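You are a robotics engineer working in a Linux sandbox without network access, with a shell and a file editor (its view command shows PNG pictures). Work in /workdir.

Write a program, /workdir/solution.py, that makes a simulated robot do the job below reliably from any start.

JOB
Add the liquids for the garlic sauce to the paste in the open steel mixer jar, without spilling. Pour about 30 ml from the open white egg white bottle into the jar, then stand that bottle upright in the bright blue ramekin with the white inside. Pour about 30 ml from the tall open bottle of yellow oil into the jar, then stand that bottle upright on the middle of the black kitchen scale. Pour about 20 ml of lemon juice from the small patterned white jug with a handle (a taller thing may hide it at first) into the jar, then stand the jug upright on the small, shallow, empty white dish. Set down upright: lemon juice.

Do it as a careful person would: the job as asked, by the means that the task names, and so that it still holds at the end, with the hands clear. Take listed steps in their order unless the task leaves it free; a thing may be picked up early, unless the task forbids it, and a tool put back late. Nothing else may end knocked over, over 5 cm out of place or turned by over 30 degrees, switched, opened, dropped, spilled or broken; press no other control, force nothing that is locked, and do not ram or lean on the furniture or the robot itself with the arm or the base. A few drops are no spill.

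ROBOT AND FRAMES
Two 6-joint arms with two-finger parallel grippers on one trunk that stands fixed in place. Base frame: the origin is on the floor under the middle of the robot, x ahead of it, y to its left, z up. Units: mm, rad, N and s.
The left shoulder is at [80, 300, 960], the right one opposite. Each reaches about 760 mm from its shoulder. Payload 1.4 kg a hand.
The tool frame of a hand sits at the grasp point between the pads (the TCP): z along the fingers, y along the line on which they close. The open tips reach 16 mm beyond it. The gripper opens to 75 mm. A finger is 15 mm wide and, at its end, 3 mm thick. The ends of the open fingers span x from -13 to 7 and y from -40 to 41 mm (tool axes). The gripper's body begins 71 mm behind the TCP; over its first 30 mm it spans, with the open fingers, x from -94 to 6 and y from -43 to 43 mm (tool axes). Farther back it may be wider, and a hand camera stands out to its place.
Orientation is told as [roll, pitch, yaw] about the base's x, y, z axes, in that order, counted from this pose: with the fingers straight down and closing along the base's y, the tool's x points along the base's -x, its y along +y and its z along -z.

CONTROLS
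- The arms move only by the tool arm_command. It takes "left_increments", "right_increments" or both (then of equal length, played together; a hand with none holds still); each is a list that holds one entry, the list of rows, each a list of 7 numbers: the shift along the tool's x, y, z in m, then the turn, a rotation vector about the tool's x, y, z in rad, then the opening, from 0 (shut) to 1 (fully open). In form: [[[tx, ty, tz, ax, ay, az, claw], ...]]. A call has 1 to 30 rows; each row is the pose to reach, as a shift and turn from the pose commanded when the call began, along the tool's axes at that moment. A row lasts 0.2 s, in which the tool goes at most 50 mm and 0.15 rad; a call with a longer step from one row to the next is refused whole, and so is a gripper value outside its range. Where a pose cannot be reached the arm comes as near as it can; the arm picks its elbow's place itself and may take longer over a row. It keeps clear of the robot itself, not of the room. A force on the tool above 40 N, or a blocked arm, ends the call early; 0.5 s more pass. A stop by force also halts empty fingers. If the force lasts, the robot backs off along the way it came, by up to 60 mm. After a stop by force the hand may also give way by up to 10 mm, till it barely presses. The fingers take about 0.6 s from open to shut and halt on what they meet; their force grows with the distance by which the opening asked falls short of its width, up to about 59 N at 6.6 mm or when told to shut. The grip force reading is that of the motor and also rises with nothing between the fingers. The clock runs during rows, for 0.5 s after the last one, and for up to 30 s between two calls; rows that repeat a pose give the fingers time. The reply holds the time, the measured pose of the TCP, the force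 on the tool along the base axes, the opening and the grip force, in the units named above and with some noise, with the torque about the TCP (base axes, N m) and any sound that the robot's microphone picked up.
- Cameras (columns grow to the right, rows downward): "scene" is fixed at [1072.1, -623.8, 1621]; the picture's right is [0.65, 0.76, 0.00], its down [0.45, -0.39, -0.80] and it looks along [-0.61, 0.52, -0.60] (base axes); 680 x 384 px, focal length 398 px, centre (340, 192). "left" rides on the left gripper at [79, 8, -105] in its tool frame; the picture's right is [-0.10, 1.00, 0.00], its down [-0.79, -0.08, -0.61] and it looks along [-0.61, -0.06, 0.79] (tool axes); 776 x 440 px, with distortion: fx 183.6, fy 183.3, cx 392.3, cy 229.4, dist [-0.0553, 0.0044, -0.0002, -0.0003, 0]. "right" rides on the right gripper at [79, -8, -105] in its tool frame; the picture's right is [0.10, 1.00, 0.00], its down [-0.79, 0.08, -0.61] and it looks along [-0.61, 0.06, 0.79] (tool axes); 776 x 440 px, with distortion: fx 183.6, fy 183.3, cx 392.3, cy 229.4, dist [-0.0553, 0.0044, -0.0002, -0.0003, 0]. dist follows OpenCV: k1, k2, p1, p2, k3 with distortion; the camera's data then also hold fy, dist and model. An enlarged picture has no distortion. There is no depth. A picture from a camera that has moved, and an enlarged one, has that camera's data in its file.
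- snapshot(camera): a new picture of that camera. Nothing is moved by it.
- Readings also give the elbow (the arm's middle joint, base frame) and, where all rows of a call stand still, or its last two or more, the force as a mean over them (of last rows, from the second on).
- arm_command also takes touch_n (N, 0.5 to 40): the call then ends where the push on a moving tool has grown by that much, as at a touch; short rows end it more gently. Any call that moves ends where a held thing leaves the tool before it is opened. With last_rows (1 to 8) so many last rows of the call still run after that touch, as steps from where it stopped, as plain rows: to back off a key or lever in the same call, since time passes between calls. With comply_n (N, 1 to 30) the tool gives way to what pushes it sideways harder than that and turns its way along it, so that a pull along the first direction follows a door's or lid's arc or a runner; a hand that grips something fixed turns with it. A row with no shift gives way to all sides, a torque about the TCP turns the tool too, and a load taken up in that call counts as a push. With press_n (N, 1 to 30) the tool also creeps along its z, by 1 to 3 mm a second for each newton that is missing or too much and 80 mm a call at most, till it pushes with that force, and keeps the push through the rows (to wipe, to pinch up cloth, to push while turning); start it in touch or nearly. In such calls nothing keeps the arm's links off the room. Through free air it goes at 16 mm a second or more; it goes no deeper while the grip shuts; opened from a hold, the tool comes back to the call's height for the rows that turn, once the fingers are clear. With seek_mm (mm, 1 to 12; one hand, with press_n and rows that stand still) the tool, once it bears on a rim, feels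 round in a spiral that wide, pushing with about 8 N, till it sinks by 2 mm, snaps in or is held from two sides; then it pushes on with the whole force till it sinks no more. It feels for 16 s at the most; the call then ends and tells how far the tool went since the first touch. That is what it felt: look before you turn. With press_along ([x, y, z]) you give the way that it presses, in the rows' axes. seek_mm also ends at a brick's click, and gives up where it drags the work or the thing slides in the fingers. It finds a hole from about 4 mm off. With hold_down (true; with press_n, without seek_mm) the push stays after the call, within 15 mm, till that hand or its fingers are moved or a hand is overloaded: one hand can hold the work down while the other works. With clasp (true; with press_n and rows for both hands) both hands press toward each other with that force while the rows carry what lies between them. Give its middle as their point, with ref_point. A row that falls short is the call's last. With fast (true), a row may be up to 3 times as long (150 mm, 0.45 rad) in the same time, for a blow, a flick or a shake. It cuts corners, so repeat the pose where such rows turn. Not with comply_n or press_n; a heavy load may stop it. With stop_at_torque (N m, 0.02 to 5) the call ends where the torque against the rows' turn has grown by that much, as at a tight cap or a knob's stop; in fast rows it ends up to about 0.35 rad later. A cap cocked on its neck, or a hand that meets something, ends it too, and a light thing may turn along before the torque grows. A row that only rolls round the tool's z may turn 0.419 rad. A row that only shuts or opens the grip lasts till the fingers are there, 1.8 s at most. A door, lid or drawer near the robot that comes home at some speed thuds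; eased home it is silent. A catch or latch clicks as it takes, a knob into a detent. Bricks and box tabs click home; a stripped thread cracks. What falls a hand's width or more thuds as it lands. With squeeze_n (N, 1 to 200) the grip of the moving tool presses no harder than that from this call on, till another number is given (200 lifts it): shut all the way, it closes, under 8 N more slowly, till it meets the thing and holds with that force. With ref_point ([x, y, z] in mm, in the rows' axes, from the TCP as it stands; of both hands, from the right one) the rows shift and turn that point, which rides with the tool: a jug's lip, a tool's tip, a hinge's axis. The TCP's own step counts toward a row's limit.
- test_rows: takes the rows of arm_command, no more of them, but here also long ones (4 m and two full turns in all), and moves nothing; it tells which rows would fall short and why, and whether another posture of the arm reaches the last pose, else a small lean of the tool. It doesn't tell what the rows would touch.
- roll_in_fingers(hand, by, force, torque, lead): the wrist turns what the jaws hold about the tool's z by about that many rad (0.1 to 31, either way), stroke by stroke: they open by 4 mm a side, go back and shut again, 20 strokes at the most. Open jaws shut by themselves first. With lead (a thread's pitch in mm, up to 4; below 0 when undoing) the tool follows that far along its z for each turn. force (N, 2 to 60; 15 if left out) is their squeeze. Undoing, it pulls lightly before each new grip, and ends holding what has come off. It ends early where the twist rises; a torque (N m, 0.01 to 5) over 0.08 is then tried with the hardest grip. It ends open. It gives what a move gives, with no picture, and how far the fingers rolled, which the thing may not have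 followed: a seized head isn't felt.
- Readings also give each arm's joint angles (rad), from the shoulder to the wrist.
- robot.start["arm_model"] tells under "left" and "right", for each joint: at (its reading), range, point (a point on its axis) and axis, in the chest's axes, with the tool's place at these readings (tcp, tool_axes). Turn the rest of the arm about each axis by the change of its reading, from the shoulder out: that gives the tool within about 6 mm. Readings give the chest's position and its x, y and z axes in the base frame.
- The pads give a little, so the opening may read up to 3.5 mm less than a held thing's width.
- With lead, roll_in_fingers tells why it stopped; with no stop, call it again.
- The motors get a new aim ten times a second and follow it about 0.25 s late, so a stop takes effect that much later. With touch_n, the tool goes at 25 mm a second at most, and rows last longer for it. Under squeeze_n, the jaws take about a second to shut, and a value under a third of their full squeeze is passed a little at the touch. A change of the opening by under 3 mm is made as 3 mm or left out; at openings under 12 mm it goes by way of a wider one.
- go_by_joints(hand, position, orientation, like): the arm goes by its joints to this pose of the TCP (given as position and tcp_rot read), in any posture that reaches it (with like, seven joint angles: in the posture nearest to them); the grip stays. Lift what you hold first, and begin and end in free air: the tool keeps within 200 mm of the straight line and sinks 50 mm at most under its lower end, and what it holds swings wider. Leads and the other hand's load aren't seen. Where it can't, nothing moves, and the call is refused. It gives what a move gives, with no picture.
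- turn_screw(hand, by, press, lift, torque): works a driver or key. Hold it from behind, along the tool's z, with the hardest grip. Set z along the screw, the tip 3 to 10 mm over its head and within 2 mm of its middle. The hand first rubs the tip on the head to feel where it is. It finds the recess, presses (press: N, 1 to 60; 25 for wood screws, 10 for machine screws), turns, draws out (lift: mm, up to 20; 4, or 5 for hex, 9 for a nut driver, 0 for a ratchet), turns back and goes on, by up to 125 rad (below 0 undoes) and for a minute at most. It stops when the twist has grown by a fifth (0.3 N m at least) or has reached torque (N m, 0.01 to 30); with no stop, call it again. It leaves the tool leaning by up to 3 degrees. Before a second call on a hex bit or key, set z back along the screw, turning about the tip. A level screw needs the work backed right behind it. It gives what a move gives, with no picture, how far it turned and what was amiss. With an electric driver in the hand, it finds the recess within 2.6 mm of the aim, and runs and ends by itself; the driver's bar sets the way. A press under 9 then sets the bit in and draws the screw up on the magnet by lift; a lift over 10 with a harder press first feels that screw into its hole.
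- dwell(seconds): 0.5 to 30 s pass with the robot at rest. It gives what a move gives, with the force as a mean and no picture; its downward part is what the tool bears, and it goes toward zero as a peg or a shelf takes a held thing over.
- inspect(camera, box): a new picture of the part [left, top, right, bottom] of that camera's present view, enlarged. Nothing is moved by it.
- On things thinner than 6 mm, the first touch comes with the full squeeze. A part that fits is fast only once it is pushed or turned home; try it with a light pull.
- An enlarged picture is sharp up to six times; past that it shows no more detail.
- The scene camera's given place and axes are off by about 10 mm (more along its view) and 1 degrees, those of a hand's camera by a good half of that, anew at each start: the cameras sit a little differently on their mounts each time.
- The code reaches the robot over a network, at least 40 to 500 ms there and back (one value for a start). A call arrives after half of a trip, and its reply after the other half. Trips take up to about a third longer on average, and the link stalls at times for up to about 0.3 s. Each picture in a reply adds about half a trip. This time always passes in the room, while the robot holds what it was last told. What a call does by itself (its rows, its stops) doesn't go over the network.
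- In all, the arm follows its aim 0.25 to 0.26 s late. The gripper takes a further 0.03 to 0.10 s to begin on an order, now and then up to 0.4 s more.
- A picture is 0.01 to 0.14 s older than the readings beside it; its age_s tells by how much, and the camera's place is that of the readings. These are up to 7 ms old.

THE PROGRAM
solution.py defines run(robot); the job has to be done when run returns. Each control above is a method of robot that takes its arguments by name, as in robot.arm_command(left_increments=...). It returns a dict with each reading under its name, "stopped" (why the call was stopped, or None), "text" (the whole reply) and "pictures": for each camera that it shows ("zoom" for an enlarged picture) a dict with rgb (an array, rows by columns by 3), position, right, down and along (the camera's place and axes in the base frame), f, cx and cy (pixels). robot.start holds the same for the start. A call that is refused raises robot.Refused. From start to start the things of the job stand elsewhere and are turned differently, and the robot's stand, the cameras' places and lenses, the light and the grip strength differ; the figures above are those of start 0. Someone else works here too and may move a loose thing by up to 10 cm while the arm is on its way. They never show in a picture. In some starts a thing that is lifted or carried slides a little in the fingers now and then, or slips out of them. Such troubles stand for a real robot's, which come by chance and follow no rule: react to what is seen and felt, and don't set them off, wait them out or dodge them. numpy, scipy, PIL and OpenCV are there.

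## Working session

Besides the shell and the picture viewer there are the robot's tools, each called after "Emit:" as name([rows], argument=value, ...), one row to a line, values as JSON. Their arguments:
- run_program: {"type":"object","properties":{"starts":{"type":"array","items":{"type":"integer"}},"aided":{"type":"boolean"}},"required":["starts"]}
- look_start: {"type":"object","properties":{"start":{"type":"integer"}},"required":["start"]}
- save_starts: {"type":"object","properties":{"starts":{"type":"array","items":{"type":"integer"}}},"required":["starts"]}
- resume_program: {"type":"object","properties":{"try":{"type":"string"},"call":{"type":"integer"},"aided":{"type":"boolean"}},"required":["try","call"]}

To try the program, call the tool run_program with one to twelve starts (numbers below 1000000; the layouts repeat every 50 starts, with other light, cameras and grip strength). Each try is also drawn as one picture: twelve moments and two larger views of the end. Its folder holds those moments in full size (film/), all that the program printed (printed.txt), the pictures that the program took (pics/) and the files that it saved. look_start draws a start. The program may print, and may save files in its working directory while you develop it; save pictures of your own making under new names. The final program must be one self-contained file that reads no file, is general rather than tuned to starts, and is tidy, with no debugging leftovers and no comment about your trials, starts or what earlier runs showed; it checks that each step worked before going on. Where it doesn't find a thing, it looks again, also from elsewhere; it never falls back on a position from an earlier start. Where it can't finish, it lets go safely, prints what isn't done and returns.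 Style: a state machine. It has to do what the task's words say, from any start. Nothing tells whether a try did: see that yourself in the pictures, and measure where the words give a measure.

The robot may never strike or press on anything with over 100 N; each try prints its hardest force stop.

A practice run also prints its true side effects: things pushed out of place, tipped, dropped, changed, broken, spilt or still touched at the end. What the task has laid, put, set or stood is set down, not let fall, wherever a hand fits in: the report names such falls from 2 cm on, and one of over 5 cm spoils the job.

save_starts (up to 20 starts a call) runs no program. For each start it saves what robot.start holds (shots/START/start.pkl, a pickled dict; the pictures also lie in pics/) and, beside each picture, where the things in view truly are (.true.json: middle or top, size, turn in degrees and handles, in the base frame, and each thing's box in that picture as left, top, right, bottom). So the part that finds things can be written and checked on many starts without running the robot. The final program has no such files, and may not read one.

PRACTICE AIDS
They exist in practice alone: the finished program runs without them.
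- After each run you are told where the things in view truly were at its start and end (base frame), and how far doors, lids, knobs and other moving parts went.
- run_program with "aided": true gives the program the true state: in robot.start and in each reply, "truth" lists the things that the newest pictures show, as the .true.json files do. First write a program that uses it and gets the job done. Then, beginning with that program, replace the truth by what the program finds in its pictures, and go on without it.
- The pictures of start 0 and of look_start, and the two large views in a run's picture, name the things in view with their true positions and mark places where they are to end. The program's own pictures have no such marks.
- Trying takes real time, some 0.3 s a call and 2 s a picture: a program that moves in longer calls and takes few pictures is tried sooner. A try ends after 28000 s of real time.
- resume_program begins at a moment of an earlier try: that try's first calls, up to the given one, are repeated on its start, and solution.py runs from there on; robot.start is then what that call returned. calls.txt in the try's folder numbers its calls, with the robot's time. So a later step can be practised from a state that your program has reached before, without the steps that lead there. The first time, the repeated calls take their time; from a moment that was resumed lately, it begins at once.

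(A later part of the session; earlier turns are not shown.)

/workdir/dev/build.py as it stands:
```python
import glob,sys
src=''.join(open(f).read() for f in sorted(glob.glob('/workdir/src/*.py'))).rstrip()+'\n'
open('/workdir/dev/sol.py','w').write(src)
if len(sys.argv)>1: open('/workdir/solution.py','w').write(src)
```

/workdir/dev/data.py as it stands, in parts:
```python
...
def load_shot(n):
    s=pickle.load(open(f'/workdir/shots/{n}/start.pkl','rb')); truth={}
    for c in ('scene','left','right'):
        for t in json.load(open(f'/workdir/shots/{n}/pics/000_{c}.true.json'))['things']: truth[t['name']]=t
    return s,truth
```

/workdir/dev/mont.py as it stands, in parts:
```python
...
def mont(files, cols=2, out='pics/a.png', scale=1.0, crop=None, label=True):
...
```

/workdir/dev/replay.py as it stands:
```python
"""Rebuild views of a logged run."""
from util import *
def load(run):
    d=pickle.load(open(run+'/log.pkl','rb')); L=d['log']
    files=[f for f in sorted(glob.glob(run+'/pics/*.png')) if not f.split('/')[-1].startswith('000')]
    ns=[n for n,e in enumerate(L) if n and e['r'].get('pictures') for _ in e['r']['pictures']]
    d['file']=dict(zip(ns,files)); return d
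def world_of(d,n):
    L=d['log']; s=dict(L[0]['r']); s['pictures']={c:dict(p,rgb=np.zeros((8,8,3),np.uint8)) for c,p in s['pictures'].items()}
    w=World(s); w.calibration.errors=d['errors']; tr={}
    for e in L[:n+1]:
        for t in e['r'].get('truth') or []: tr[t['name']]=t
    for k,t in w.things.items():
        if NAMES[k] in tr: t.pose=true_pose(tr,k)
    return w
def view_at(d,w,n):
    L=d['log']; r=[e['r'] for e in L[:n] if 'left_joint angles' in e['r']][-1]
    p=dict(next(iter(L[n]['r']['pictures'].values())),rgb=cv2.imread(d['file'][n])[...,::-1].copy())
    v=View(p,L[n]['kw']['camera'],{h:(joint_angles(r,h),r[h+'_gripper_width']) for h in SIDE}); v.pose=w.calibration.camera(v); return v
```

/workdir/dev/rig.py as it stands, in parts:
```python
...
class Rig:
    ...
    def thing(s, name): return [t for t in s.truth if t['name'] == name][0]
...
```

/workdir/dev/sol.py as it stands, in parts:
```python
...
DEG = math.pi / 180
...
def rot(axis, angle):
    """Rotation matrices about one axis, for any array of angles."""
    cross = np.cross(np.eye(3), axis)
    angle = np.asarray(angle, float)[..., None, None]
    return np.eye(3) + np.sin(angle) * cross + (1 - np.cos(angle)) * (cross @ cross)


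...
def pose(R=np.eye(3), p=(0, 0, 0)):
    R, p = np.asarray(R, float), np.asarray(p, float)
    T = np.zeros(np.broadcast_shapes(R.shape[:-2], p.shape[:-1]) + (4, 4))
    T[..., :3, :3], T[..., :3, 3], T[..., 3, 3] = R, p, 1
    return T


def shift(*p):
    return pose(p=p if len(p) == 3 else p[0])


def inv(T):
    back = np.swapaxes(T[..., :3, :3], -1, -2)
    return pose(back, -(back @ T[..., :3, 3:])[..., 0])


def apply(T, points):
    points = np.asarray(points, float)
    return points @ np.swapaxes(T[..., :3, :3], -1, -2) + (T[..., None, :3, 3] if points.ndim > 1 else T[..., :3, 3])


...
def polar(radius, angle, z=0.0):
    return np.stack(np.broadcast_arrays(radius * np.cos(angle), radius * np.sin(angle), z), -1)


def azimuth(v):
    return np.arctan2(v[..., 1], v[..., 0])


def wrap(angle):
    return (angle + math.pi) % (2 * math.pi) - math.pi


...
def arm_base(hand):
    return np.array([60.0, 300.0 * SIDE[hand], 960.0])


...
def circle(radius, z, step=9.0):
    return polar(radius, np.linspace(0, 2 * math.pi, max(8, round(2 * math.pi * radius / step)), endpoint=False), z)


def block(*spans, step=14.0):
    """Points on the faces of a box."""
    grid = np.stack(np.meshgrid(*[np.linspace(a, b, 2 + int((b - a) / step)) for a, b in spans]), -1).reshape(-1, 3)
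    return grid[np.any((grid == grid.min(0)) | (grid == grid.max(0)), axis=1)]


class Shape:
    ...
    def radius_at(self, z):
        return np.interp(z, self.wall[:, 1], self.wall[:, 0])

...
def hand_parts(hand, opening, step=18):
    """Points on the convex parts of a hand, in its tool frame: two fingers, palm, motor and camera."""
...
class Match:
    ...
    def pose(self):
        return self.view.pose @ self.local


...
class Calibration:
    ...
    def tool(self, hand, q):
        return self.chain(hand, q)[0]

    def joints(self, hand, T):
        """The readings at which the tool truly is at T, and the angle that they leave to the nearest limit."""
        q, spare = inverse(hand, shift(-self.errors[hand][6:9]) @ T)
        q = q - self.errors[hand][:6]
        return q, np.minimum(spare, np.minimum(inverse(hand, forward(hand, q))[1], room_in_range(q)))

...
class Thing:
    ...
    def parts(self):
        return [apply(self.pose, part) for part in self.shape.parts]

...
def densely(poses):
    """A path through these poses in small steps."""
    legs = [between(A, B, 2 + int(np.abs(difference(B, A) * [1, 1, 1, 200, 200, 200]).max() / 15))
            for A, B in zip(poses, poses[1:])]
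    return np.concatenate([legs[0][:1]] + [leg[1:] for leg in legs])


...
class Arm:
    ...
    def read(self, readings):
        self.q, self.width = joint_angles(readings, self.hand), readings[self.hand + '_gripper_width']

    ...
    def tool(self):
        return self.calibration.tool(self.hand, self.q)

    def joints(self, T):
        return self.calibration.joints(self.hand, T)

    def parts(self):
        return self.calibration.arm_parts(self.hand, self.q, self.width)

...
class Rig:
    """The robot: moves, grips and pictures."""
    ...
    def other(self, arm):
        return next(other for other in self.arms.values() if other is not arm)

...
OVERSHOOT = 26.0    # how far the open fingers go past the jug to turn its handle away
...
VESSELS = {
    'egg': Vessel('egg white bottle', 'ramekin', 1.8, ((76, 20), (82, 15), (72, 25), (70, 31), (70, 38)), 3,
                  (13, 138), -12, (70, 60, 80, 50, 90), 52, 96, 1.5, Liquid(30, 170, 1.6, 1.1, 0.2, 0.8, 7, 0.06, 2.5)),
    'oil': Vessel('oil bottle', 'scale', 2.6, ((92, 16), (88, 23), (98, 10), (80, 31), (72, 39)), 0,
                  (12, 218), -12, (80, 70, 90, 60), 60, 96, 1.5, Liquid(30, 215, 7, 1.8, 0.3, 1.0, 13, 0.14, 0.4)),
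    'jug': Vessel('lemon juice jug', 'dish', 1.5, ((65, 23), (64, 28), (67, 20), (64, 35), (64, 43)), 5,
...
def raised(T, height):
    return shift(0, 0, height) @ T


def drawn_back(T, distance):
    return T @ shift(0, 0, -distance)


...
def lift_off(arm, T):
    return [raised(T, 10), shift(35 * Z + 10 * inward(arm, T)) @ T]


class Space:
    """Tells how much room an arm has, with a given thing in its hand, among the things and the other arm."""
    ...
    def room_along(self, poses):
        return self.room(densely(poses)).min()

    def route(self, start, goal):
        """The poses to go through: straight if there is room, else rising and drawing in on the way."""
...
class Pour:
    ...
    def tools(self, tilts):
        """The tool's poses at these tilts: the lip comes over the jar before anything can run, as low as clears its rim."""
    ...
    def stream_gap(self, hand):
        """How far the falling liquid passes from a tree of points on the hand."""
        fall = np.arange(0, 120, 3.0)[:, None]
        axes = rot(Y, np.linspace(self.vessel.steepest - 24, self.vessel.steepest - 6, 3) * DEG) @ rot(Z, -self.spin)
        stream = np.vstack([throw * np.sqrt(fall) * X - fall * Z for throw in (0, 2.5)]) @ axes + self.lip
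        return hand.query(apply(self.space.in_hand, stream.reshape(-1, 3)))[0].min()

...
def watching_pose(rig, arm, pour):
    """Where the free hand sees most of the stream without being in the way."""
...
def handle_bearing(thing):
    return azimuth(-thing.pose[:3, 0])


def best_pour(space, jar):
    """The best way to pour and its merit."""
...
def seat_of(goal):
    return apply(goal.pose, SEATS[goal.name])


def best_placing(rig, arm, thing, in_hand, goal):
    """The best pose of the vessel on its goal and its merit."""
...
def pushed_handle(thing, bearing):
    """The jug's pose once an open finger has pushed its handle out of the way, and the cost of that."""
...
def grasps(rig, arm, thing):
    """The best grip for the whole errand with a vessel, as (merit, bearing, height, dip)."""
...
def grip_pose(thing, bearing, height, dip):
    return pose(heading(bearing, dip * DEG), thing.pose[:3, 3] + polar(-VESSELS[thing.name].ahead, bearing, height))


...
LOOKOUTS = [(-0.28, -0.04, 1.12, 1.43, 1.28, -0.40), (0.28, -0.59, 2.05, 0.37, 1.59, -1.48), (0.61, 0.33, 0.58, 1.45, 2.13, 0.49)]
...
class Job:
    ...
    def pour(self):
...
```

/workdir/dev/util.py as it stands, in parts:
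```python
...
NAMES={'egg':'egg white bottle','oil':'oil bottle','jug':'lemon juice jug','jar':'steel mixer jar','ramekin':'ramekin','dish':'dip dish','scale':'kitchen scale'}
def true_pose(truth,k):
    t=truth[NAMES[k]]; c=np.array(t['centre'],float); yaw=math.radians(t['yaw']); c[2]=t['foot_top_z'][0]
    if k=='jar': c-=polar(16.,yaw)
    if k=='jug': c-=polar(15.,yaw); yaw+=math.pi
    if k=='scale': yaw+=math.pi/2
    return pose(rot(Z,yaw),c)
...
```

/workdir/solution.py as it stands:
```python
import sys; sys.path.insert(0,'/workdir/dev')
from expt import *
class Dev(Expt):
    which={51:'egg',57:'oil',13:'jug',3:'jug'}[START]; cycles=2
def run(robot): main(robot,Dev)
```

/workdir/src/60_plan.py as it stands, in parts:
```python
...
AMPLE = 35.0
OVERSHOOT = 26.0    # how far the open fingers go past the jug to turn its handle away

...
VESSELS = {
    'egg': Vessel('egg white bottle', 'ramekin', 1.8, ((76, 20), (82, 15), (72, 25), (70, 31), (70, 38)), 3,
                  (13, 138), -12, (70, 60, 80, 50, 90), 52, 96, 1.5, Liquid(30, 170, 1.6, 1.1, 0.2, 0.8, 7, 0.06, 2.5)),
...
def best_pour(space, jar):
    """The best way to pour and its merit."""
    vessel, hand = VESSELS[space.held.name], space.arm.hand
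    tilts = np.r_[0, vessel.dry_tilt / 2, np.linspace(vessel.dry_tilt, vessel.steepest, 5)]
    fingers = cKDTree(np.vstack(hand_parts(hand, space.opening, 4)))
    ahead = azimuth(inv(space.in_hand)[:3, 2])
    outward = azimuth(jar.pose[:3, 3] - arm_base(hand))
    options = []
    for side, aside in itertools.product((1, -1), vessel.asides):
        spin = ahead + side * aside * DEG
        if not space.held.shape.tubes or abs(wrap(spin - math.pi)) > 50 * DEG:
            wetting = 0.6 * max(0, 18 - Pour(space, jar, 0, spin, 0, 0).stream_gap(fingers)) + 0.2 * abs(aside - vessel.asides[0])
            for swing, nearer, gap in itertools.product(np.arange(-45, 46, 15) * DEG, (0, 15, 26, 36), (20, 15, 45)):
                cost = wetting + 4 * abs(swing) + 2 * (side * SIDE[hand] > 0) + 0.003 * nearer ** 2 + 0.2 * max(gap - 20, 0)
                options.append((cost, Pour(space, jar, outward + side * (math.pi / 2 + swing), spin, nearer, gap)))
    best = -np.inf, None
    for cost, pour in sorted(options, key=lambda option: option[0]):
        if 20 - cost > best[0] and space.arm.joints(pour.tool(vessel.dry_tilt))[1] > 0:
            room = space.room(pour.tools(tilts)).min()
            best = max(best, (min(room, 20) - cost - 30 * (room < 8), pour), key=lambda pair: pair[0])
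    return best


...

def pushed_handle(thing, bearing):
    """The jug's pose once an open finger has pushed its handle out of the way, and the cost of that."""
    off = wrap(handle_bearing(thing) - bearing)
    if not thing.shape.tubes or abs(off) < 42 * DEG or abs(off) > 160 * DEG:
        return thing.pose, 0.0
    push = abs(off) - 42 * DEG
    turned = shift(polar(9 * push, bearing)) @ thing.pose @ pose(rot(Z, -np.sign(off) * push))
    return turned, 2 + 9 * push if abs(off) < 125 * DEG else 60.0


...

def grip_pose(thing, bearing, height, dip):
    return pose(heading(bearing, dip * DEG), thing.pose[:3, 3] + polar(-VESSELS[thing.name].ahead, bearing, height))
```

View /workdir/pics/a.png

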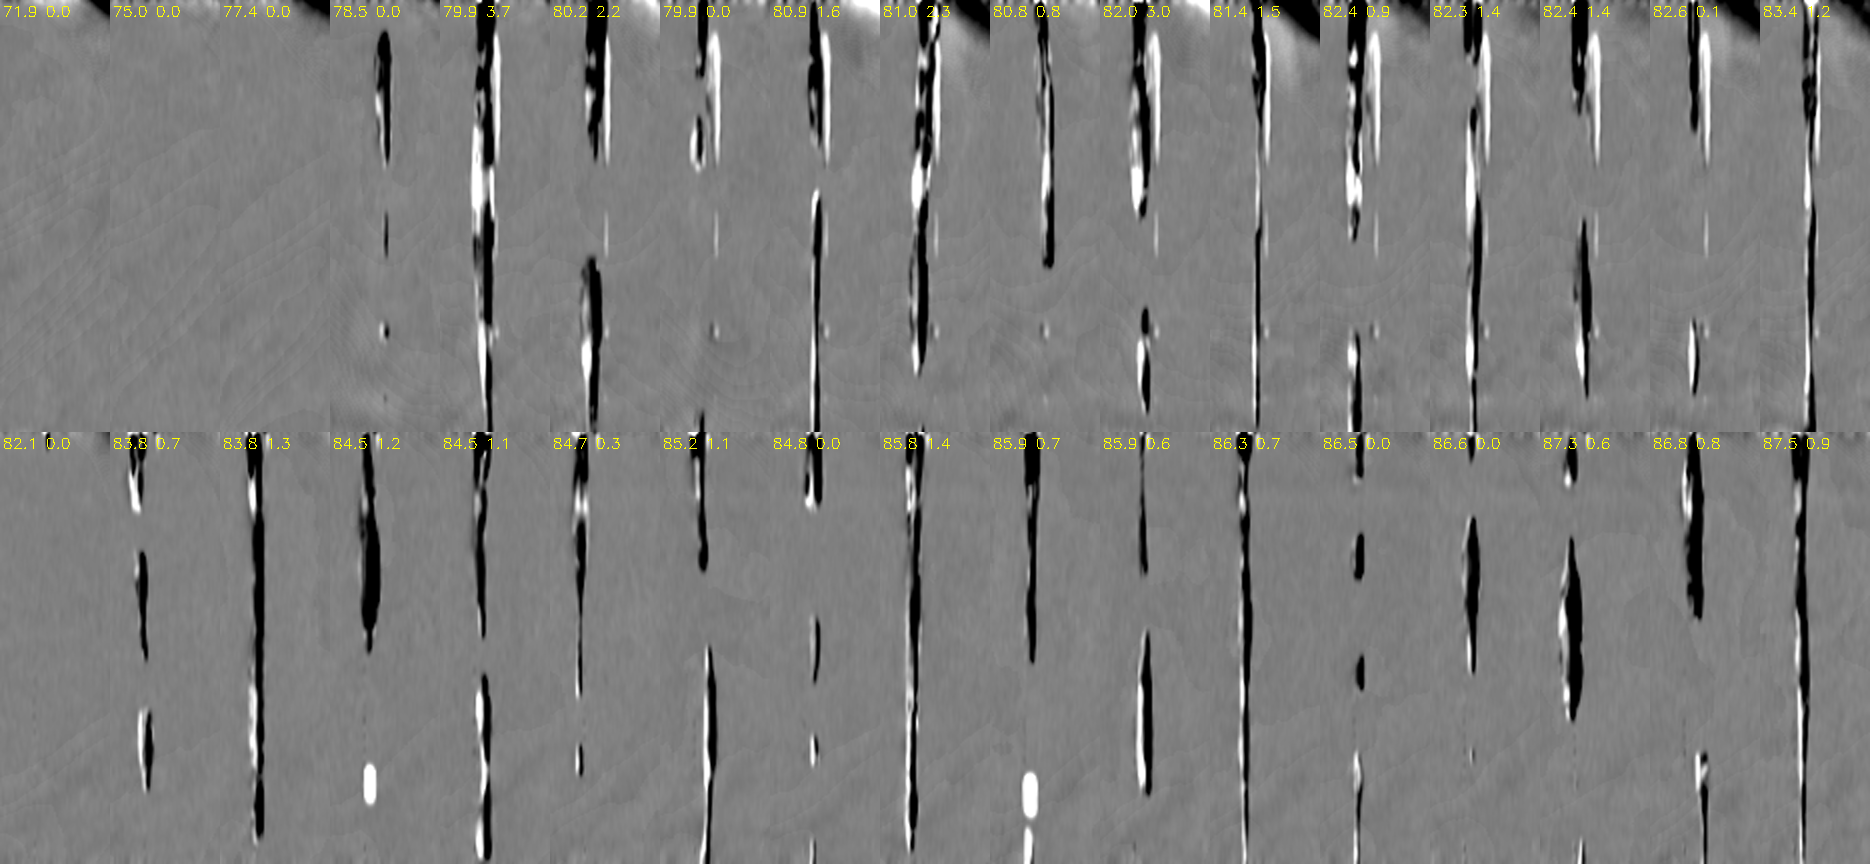

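```bash
cd /workdir
cd dev && cat > t_plan.py <<'E'
from util import *
import sys
class Fake:
    def __init__(s,start): s.start=start
def rig_of(n):
    s,tr=load_shot(n); g=Rig(Fake(s))
    for k,th in g.world.things.items():
        if NAMES[k] in tr: th.pose=true_pose(tr,k)
    for h,a in g.arms.items(): a.q=np.array(LOOKOUTS[0])
    o=true_pose(tr,'scale')[:3,3]-[480,-350,0]
    cyl=lambda x,y,r0,r1,h: np.vstack([circle(r0+(r1-r0)*z/h,z) for z in np.linspace(0,h,2+h//8)]+[circle(r,h) for r in np.arange(4,r1,8)])+o+[x,y,0]
    g.extra={k:cKDTree(v) for k,v in dict(mixer=cyl(750,150,105,90,196),cap=cyl(450,350,18,18,16),lid=cyl(490,600,85,50,110),salt=cyl(650,-515,30,30,42),rack=block((-134,134),(-144,144),(0,102))@rot(Z,-120*DEG).T+o+[892,-268,0]).items()}
    return g
def near(g,sp,poses,tag):
    P=densely(poses); pts=apply(P,np.vstack([sp.hand,sp.load])).reshape(-1,3)
    return ''.join(f' [{tag} {k} {d:.0f}]' for k,t in g.extra.items() for d in [t.query(pts,distance_upper_bound=40)[0].min()] if d<22)
if __name__=='__main__':
  for n in eval(sys.argv[1]):
    g=rig_of(n); T=g.world.things
    if any(t.pose is None for t in T.values()): print(n,'incomplete',[t.name for t in T.values() if t.pose is None]); continue
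    line=[]
    for k,v in VESSELS.items():
        t0=time.time(); a=g.arms['left' if k=='egg' else 'right']; w=g.other(a); th=T[k]
        m,b,h,d=grasps(g,a,th); G=grip_pose(th,b,h,d); gp,cost=pushed_handle(th,b); ih=inv(G)@pose(gp[:3,:3],th.pose[:3,3]); op=2*th.shape.radius_at(h)
        way=[drawn_back(G,85),G,shift(polar(OVERSHOOT*(cost>0),b))@G,*lift_off(a,G)]; s0=Space(g,a,(th,))
        room=s0.room_along(way); r=[Space(g,a).route(a.tool,way[0])]; txt=near(g,s0,[a.tool,*(r[0] or []),*way],'grasp')
        a.q=a.joints(lift_off(a,G)[1])[0]; out=azimuth(th.pose[:3,3]-arm_base(a.hand)); th.pose=a.tool@ih
        sp=Space(g,a,(),th,ih,op); pm,p=best_pour(sp,T['jar']); lm,st=best_placing(g,a,th,ih,T[v.goal])
        if p is None: line.append(k+' NO POUR'); continue
        W=watching_pose(g,w,p); r.append(Space(g,w).route(w.tool,W)); txt+=near(g,Space(g,w),[w.tool,*(r[1] or [W])],'watch'); w.q=w.joints(W)[0]; sp=Space(g,a,(),th,ih,op)
        P=p.tools(np.linspace(0,v.steepest,9)); r+=[sp.route(a.tool,P[0]),sp.route(P[0],raised(st@inv(ih),70))]
        txt+=near(g,sp,[a.tool,*(r[2] or []),*P],'pour')+near(g,sp,[P[0],*(r[3] or []),st@inv(ih)],'place')
        gap=p.stream_gap(cKDTree(np.vstack(hand_parts(a.hand,op,4))))
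        line.append(f"{k} sw{(b-out)/DEG:.0f} d{d} r{room:.0f} a{wrap(p.spin-azimuth(inv(ih)[:3,2]))/DEG:.0f} n{p.nearer} g{p.gap} s{gap:.0f} pm{pm:.0f} lm{lm:.0f}"+''.join(f' NO{i}' for i,x in enumerate(r) if x is None)+txt)
        th.pose=st; a.q=a.joints(drawn_back(st@inv(ih),70))[0]
    print(n,' | '.join(line),flush=True)
E
(python3 t_plan.py 'range(0,15)' > /tmp/a.txt & python3 t_plan.py 'range(15,30)' > /tmp/b.txt; wait; cat /tmp/a.txt /tmp/b.txt | sed 's/ g20//g; s/ n0//g; s/ pm20//g; s/ lm3[0-9]//g')
```

```text
0 egg sw0 d20 r27 a-80 n36 s16 pm13 | oil sw-14 d23 r20 a80 n15 s26 pm19 | jug sw-7 d28 r23 a85 n36 g15 s0 pm-8
1 egg sw0 d20 r27 a-70 s20 [pour mixer 11] | oil sw0 d31 r25 a80 s17 pm19 | jug sw-7 d28 r28 a53 n36 s8 pm8
2 egg sw0 d20 r27 a-70 s20 [pour mixer 12] [place cap 13] | oil sw-7 d23 r24 a80 s26 | jug sw-7 d23 r24 a61 n26 s5 pm6
3 egg sw0 d20 r27 a-70 s20 [place cap 7] | oil sw21 d23 r26 a80 s26 | jug sw-7 d23 r24 a61 n26 s5 pm7
4 egg sw0 d20 r27 a-70 s20 [pour mixer 12] [place cap 16] | oil sw7 d31 r28 a80 s17 pm19 | jug sw-21 d35 r25 a77 n15 s1 pm0
5 egg sw0 d20 r27 a-70 s20 | oil sw0 d16 r33 a80 s35 | jug sw-14 d23 r24 a61 n15 s5 pm7
6 egg sw0 d20 r27 a-70 s20 [pour mixer 11] | oil sw7 d31 r25 a80 s17 pm19 | jug sw-21 d28 r25 a-61 n36 s5 pm3
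7 egg sw7 d15 r22 a-70 s21 lm28 [pour mixer 11] | oil sw-7 d16 r28 a80 s35 | jug sw-7 d23 r24 a-61 n26 s5 pm4
8 egg sw0 d20 r27 a-70 s20 [pour mixer 11] [place cap 6] | oil sw14 d23 r29 a80 s26 | jug sw-7 d23 r24 a-61 n15 s5 pm6
9 egg sw0 d20 r27 a-70 s20 | oil sw0 d23 r21 a80 s26 | jug sw0 d23 r24 a45 n36 s11 pm12
10 egg sw0 d20 r27 a-80 n15 s16 pm16 [place cap 6] | oil sw-7 d31 r27 a80 n15 s17 pm19 | jug sw-7 d23 r1 a-85 n15 s1 pm-2 NO0
11 egg sw0 d15 r22 a-80 n26 s17 pm15 lm28 | oil sw0 d23 r24 a80 n15 s26 pm19 | jug sw-7 d23 r24 a-85 n36 s1 pm-4
12 egg sw0 d15 r22 a-80 n26 s17 pm15 lm28 | oil sw-28 d23 r22 a80 n15 s26 pm19 | jug sw0 d23 r12 a85 n26 s1 pm-1
13 egg sw0 d20 r27 a-70 s20 [place cap 17] | oil sw7 d31 r23 a80 s17 pm19 | jug sw-7 d28 r22 a77 n15 s1 pm3
14 egg sw0 d20 r27 a-70 s20 [pour mixer 11] | oil sw0 d16 r32 a80 s35 | jug sw-21 d23 r24 a69 s2 pm5
15 egg sw0 d20 r27 a-70 s20 [pour mixer 12] | oil sw14 d31 r28 a80 s17 pm19 | jug sw0 d28 r30 a69 n15 s2 pm2
16 egg sw-7 d20 r27 a-70 n26 s20 pm18 | oil sw0 d31 r25 a80 n15 s17 pm19 | jug sw-7 d28 r22 a85 n26 s0 pm-2
17 egg sw0 d20 r27 a-70 s20 [pour mixer 14] | oil sw-7 d16 r25 a80 s35 | jug sw-14 d23 r24 a-69 n26 s2 pm2
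18 egg sw0 d20 r16 a-70 s20 | oil sw21 d16 r20 a80 s35 | jug sw-7 d28 r20 a53 n15 s8 pm11
19 egg sw-21 d20 r26 a-70 s20 | oil sw-14 d16 r28 a80 s35 | jug sw-7 d23 r24 a61 n26 s5 pm6
20 egg sw21 d20 r27 a-80 n36 s16 pm13 | oil sw7 d23 r26 a80 n15 s26 pm19 | jug sw-7 d23 r19 a-85 n36 s1 pm-4
21 egg sw0 d20 r27 a-70 s20 | oil sw21 d23 r29 a80 s26 | jug sw0 d23 r24 a-45 n15 s11 pm13
22 egg sw-49 d20 r27 a-70 s20 [grasp mixer 20] [pour mixer 20] | oil sw-14 d16 r27 a80 s35 | jug sw-21 d28 r28 a85 n15 s0 pm-2
23 egg sw0 d20 r27 a-70 s20 [pour mixer 12] [place cap 15] | oil sw21 d23 r19 a80 s26 | jug sw-42 d28 r32 a69 n15 s2 pm4
24 egg sw0 d15 r22 a-70 s21 lm28 [pour mixer 10] | oil sw35 d31 r23 a80 s17 pm19 | jug sw-28 d23 r16 a61 n15 s5 pm7
25 egg sw21 d20 r27 a-70 n36 s20 pm16 | oil sw0 d31 r22 a80 n15 s17 pm19 | jug sw0 d28 r13 a85 n26 s0 pm-2
26 egg sw0 d20 r27 a-70 s20 | oil sw7 d31 r28 a80 s17 pm18 | jug sw-21 d28 r21 a-69 n15 s2 pm3
27 egg sw0 d20 r27 a-80 n36 s16 pm13 | oil sw0 d23 r25 a80 n15 s26 pm19 | jug sw0 d23 r22 a-85 n36 s1 pm-4
28 egg sw0 d20 r27 a-80 n36 s16 pm13 [place cap 11] | oil sw-14 d31 r24 a80 n26 s17 pm16 | jug sw0 d23 r9 a-85 n26 s1 pm-3
29 egg sw0 d20 r27 a-70 s20 [pour mixer 11] | oil sw7 d16 r22 a80 s35 | jug sw-42 d23 r24 a69 s2 pm5 [grasp rack 19]
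```

```bash
cd /workdir/dev && cat > t_map.py <<'E'
from t_plan import *
ims=[]
for n in eval(sys.argv[1]):
    g=rig_of(n); T=g.world.things; a=g.arms['right']
    T['egg'].pose=pose(p=seat_of(T['ramekin'])); T['oil'].pose=pose(p=seat_of(T['scale'])); th=T['jug']
    m,b,h,d=grasps(g,a,th); G=grip_pose(th,b,h,d); s0=Space(g,a,(th,))
    way=np.array([drawn_back(G,85),G,shift(polar(OVERSHOOT,b))@G,*lift_off(a,G)]); print(n,round(m),h,d,s0.room(way),a.joints(way)[1],'handle',wrap(handle_bearing(th)-b)/DEG, 'r',np.linalg.norm((th.pose[:3,3]-arm_base('right'))[:2]))
    im=np.full((520,520,3),255,np.uint8); px=lambda p:(int(260-(p[1]+200)*1.0),int(520-(p[0]-300)*1.0))
    for t in T.values():
        for p in np.vstack(t.parts()): cv2.circle(im,px(p),1,(0,0,0) if t is not th else (0,140,0),-1)
    for W,c in (way[0],(255,150,0)),(way[1],(0,0,255)):
        for p in apply(W,s0.hand): cv2.circle(im,px(p),1,c,-1)
    ims.append(im)
mont(ims,3,out='../pics/a.png')
E
python3 t_map.py '[10,12,25,28,0,27]'
```

```text
10 -61 65 23 [ 0.57  0.79  3.27  3.36 13.17] [1.04 0.58 0.3  0.55 0.56] handle 87.89998312230529 r 678.6545170230155
12 -9 65 23 [26.71 11.65 14.82 14.63 30.86] [1.13 0.71 0.47 0.68 0.69] handle 7.389745160384541 r 665.3718052547403
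25 -21 64 28 [31.28 13.1  20.04 20.82 35.  ] [0.91 0.45 0.07 0.41 0.41] handle -97.65065095535942 r 676.0177512462228
28 -23 65 23 [21.98  9.86 12.7  12.05 29.42] [1.09 0.65 0.39 0.62 0.62] handle 81.82978762550854 r 673.0012675473816
0 -15 64 28 [35.   28.72 23.42 33.66 35.  ] [0.9  0.43 0.04 0.39 0.39] handle -90.65065095535942 r 676.0177512462228
27 -8 65 23 [30.14 22.62 23.61 25.77 35.  ] [1.12 0.69 0.45 0.67 0.67] handle 74.1094825568388 r 667.1879177139419
```

View /workdir/pics/a.png

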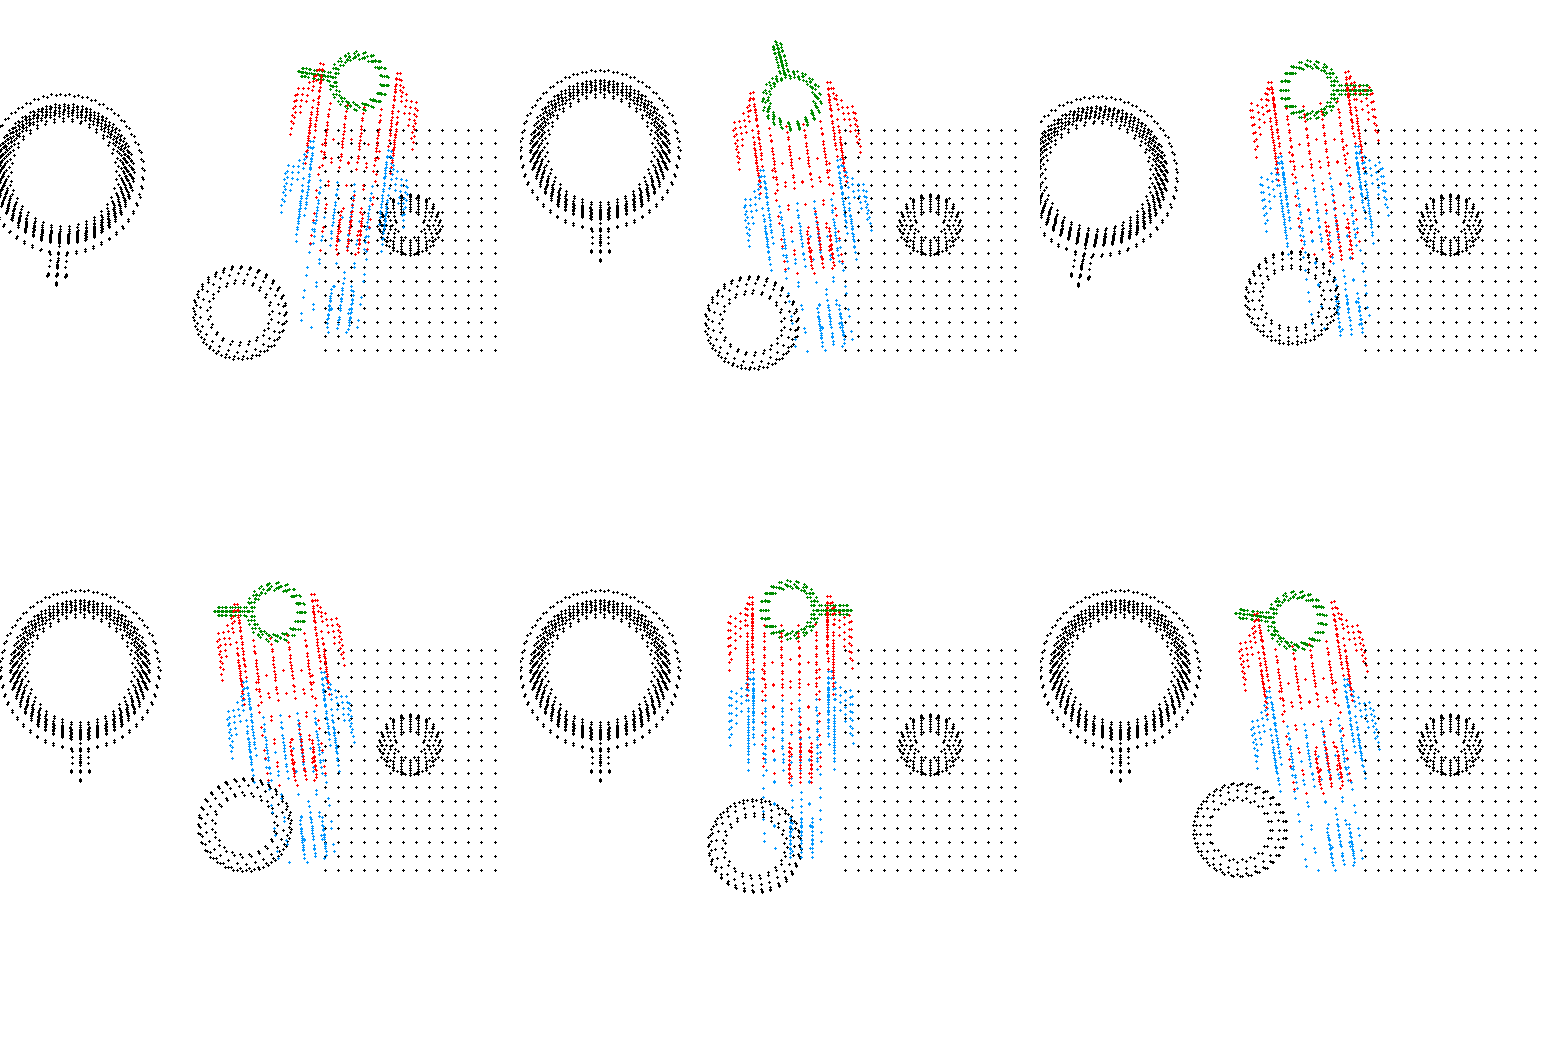

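```bash
cd /workdir && python3 - <<'E'
p='/workdir/src/60_plan.py'; s=open(p).read()
a=s.index("def pushed_handle"); b=s.index("def grip_pose")
s=s[:a]+'''def pushed_handle(thing, bearing, overshoot):
    """The jug's pose once the open fingers have gone this far past it, and by what angle they have turned its handle."""
    off = wrap(handle_bearing(thing) - bearing)
    push = abs(off) - (58 - 0.6 * overshoot) * DEG
    if not thing.shape.tubes or push < 0 or abs(off) > 160 * DEG:
        return thing.pose, 0.0
    return shift(polar(7 * push, bearing)) @ thing.pose @ pose(rot(Z, -np.sign(off) * push)), push


def best_grip(rig, arm, thing, errand):
    """The best grip for what is left of the errand with a vessel, as (merit, bearing, height, dip)."""
    vessel, things = VESSELS[thing.name], rig.world.things
    space = Space(rig, arm, (thing,))
    outward = azimuth(thing.pose[:3, 3] - arm_base(arm.hand))
    options = []
    for rank, (height, dip) in enumerate(vessel.grips):
        for swing in np.arange(-70, 71, 5) * DEG:
            T = grip_pose(thing, outward + swing, height, dip)
            turned, push = pushed_handle(thing, outward + swing, OVERSHOOT / 2)
            path = [drawn_back(T, STANDOFF), T, shift(turned[:3, 3] - thing.pose[:3, 3]) @ T, *lift_off(arm, T)]
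            room = min(space.room_along(path), 24)
            cost = 6 * abs(swing) + 9 * push + 50 * (push > 75 * DEG) + 30 * (room < 6)
            options.append((room - cost, rank, (outward + swing, height, dip), inv(T) @ pose(turned[:3, :3], thing.pose[:3, 3])))
    best = -np.inf, 0.0, 0.0, 0.0
    for rank in range(len(vessel.grips)):
        merit, _, grip, in_hand = max((option for option in options if option[1] == rank), key=lambda option: option[0])
        if merit - rank > best[0]:
            carrying = Space(rig, arm, (), thing, in_hand, 2 * thing.shape.radius_at(grip[1]))
            pouring = best_pour(carrying, things['jar'])[0] if 'pour' in errand else 20
            placing = best_placing(rig, arm, thing, in_hand, things[vessel.goal])[0]
            best = max(best, (merit - rank + pouring - 20 + min(placing - 20, 0), *grip))
    return best


'''+s[b:]
s=s.replace("OVERSHOOT = 26.0 ","STANDOFF = 85.0\nOVERSHOOT = 26.0 ")
s=s.replace("""            room = space.room(pour.tools(tilts)).min()
            best = max(best, (min(room, 20) - cost - 30 * (room < 8), pour), key=lambda pair: pair[0])
""","""            poses = pour.tools(tilts)
            room, load = space.room(poses).min(), apply(poses, space.load) - jar.pose[:3, 3]
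            behind = np.max(load[..., 0] - 60, where=load[..., 2] < jar.shape.height + 45, initial=0)
            best = max(best, (min(room, 20) - cost - 0.08 * behind - 30 * (room < 8), pour), key=lambda pair: pair[0])
""")
s=s.replace("((76, 20), (82, 15), (72, 25), (70, 31), (70, 38))","((79, 20), (84, 15), (73, 25), (70, 31), (70, 38))")
open(p,'w').write(s)
p='/workdir/dev/t_plan.py'; s=open(p).read()
s=s.replace("grasps(g,a,th)","best_grip(g,a,th,('pour','place'))").replace("pushed_handle(th,b)","pushed_handle(th,b,13)").replace("OVERSHOOT*(cost>0)","7*cost")
open(p,'w').write(s)
E
python3 dev/build.py; cd dev; (python3 t_plan.py 'range(0,15)' > /tmp/a.txt & python3 t_plan.py 'range(15,30)' > /tmp/b.txt; wait; cat /tmp/a.txt /tmp/b.txt | sed 's/ g20//g; s/ n0//g; s/ pm20//g; s/ lm3[0-9]//g')
```

```text
0 egg sw0 d15 r24 a-80 n26 s16 pm14 | oil sw-10 d23 r20 a80 s26 pm18 | jug sw-5 d28 r26 a85 n36 g15 s0 pm-7
1 egg sw0 d20 r30 a-70 n15 s19 pm18 | oil sw0 d31 r25 a80 s17 pm17 | jug sw-10 d28 r25 a53 n26 s8 pm10
2 egg sw0 d20 r30 a-70 n15 s19 pm18 [place cap 15] | oil sw-5 d23 r27 a-80 s26 pm18 | jug sw-5 d23 r24 a61 n26 s5 pm7
3 egg sw0 d20 r30 a-70 s19 pm19 [place cap 9] | oil sw20 d23 r26 a-80 s26 pm18 | jug sw-5 d23 r22 a61 n15 s5 pm8
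4 egg sw0 d20 r30 a-70 n15 s19 pm18 [place cap 18] | oil sw5 d31 r28 a-80 s17 pm17 | jug sw-25 d35 r24 a77 s1 pm2
5 egg sw0 d20 r30 a-70 n15 s19 pm18 | oil sw0 d16 r33 a80 s35 pm18 | jug sw-15 d23 r24 a61 n15 s5 pm7
6 egg sw0 d20 r30 a-70 n15 s19 pm18 | oil sw10 d31 r28 a-80 s17 pm17 | jug sw-20 d28 r25 a-61 n36 s5 pm3
7 egg sw5 d15 r24 a-70 n15 s20 pm18 | oil sw-5 d16 r24 a-80 s35 pm18 | jug sw-5 d23 r24 a-61 n15 s5 pm6
8 egg sw0 d20 r30 a-70 s19 pm18 [place cap 9] | oil sw10 d23 r28 a-80 s26 pm18 | jug sw-5 d23 r24 a-61 n15 s5 pm6
9 egg sw0 d20 r30 a-70 n15 s19 pm18 | oil sw0 d23 r21 a-80 s26 pm18 | jug sw-35 d28 r29 a53 n15 s8 pm12
10 egg sw0 d15 r24 a-70 n26 s20 pm17 [place cap 2] | oil sw-5 d31 r26 a80 n15 s17 pm18 | jug sw-30 d23 r15 a-85 n15 s1 pm-2
11 egg sw0 d15 r24 a-80 n26 s16 pm14 | oil sw5 d16 r25 a80 s35 pm18 | jug sw-5 d23 r23 a-85 n36 s1 pm-4
12 egg sw0 d15 r24 a-80 n26 s16 pm14 | oil sw-25 d23 r23 a80 s26 pm18 | jug sw-5 d28 r22 a85 n36 g15 s0 pm-7
13 egg sw0 d20 r30 a-70 s19 pm19 [place cap 18] | oil sw10 d31 r27 a-80 s17 pm17 | jug sw-5 d28 r25 a77 n15 s1 pm3
14 egg sw0 d20 r30 a-70 n15 s19 pm18 | oil sw0 d16 r32 a-80 s35 pm18 | jug sw-25 d23 r24 a61 n26 s5 pm7
15 egg sw0 d20 r30 a-70 n15 s19 pm18 | oil sw10 d31 r24 a-80 s17 pm17 | jug sw0 d28 r30 a61 n36 s5 pm5
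16 egg sw0 d15 r24 a-70 n15 s20 pm18 | oil sw0 d31 r25 a80 n15 s17 pm17 | jug sw-5 d28 r24 a85 n26 s0 pm-2
17 egg sw0 d20 r30 a-70 s19 pm19 | oil sw-10 d16 r31 a-80 s35 pm18 | jug sw-10 d23 r23 a-69 n15 s2 pm3
18 egg sw-60 d20 r29 a-70 n15 s19 pm18 [grasp mixer 10] | oil sw20 d16 r21 a80 s35 pm18 | jug sw-5 d28 r25 a53 n15 s8 pm11
19 egg sw-20 d20 r25 a-70 s19 pm19 | oil sw-15 d16 r26 a-80 s35 pm18 | jug sw-10 d23 r24 a61 n15 s5 pm8
20 egg sw20 d15 r24 a-80 n26 s16 pm14 | oil sw10 d23 r31 a80 s26 pm18 | jug sw-10 d23 r24 a-85 n36 s1 pm-4
21 egg sw0 d20 r30 a70 s19 pm18 | oil sw20 d23 r27 a-80 s26 pm18 | jug sw0 d23 r24 a45 s11 pm16
22 egg sw-45 d20 r29 a-70 s19 pm19 [grasp mixer 21] | oil sw-15 d16 r29 a-80 s35 pm18 | jug sw-20 d28 r29 a85 n15 s0 pm-1
23 egg sw0 d20 r30 a-70 n15 s19 pm18 [place cap 16] | oil sw10 d16 r19 a-80 s35 pm18 | jug sw-45 d23 r23 a61 n26 s5 pm7
24 egg sw0 d15 r24 a-70 n15 s20 pm18 | oil sw40 d31 r28 a80 s17 pm18 | jug sw-25 d28 r22 a61 n36 s5 pm3
25 egg sw20 d15 r24 a-70 n26 s20 pm17 | oil sw0 d31 r22 a80 n15 s17 pm17 | jug sw-40 d20 r16 a77 n26 s1 pm2 lm24
26 egg sw0 d20 r30 a-70 s19 pm19 | oil sw-25 d23 r25 a80 s26 pm18 | jug sw-25 d28 r25 a-69 n15 s2 pm2
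27 egg sw0 d15 r24 a-80 n26 s16 pm14 | oil sw-5 d16 r26 a80 s35 pm18 | jug sw0 d23 r22 a-85 n36 s1 pm-4
28 egg sw0 d15 r24 a-80 n26 s16 pm14 [place cap 5] | oil sw10 d31 r26 a80 n26 s17 pm16 | jug sw0 d23 r9 a-85 n26 s1 pm-3
29 egg sw0 d20 r27 a-70 n15 s19 pm18 | oil sw5 d16 r23 a-80 s35 pm18 | jug sw-40 d23 r24 a61 n26 s5 pm7
```

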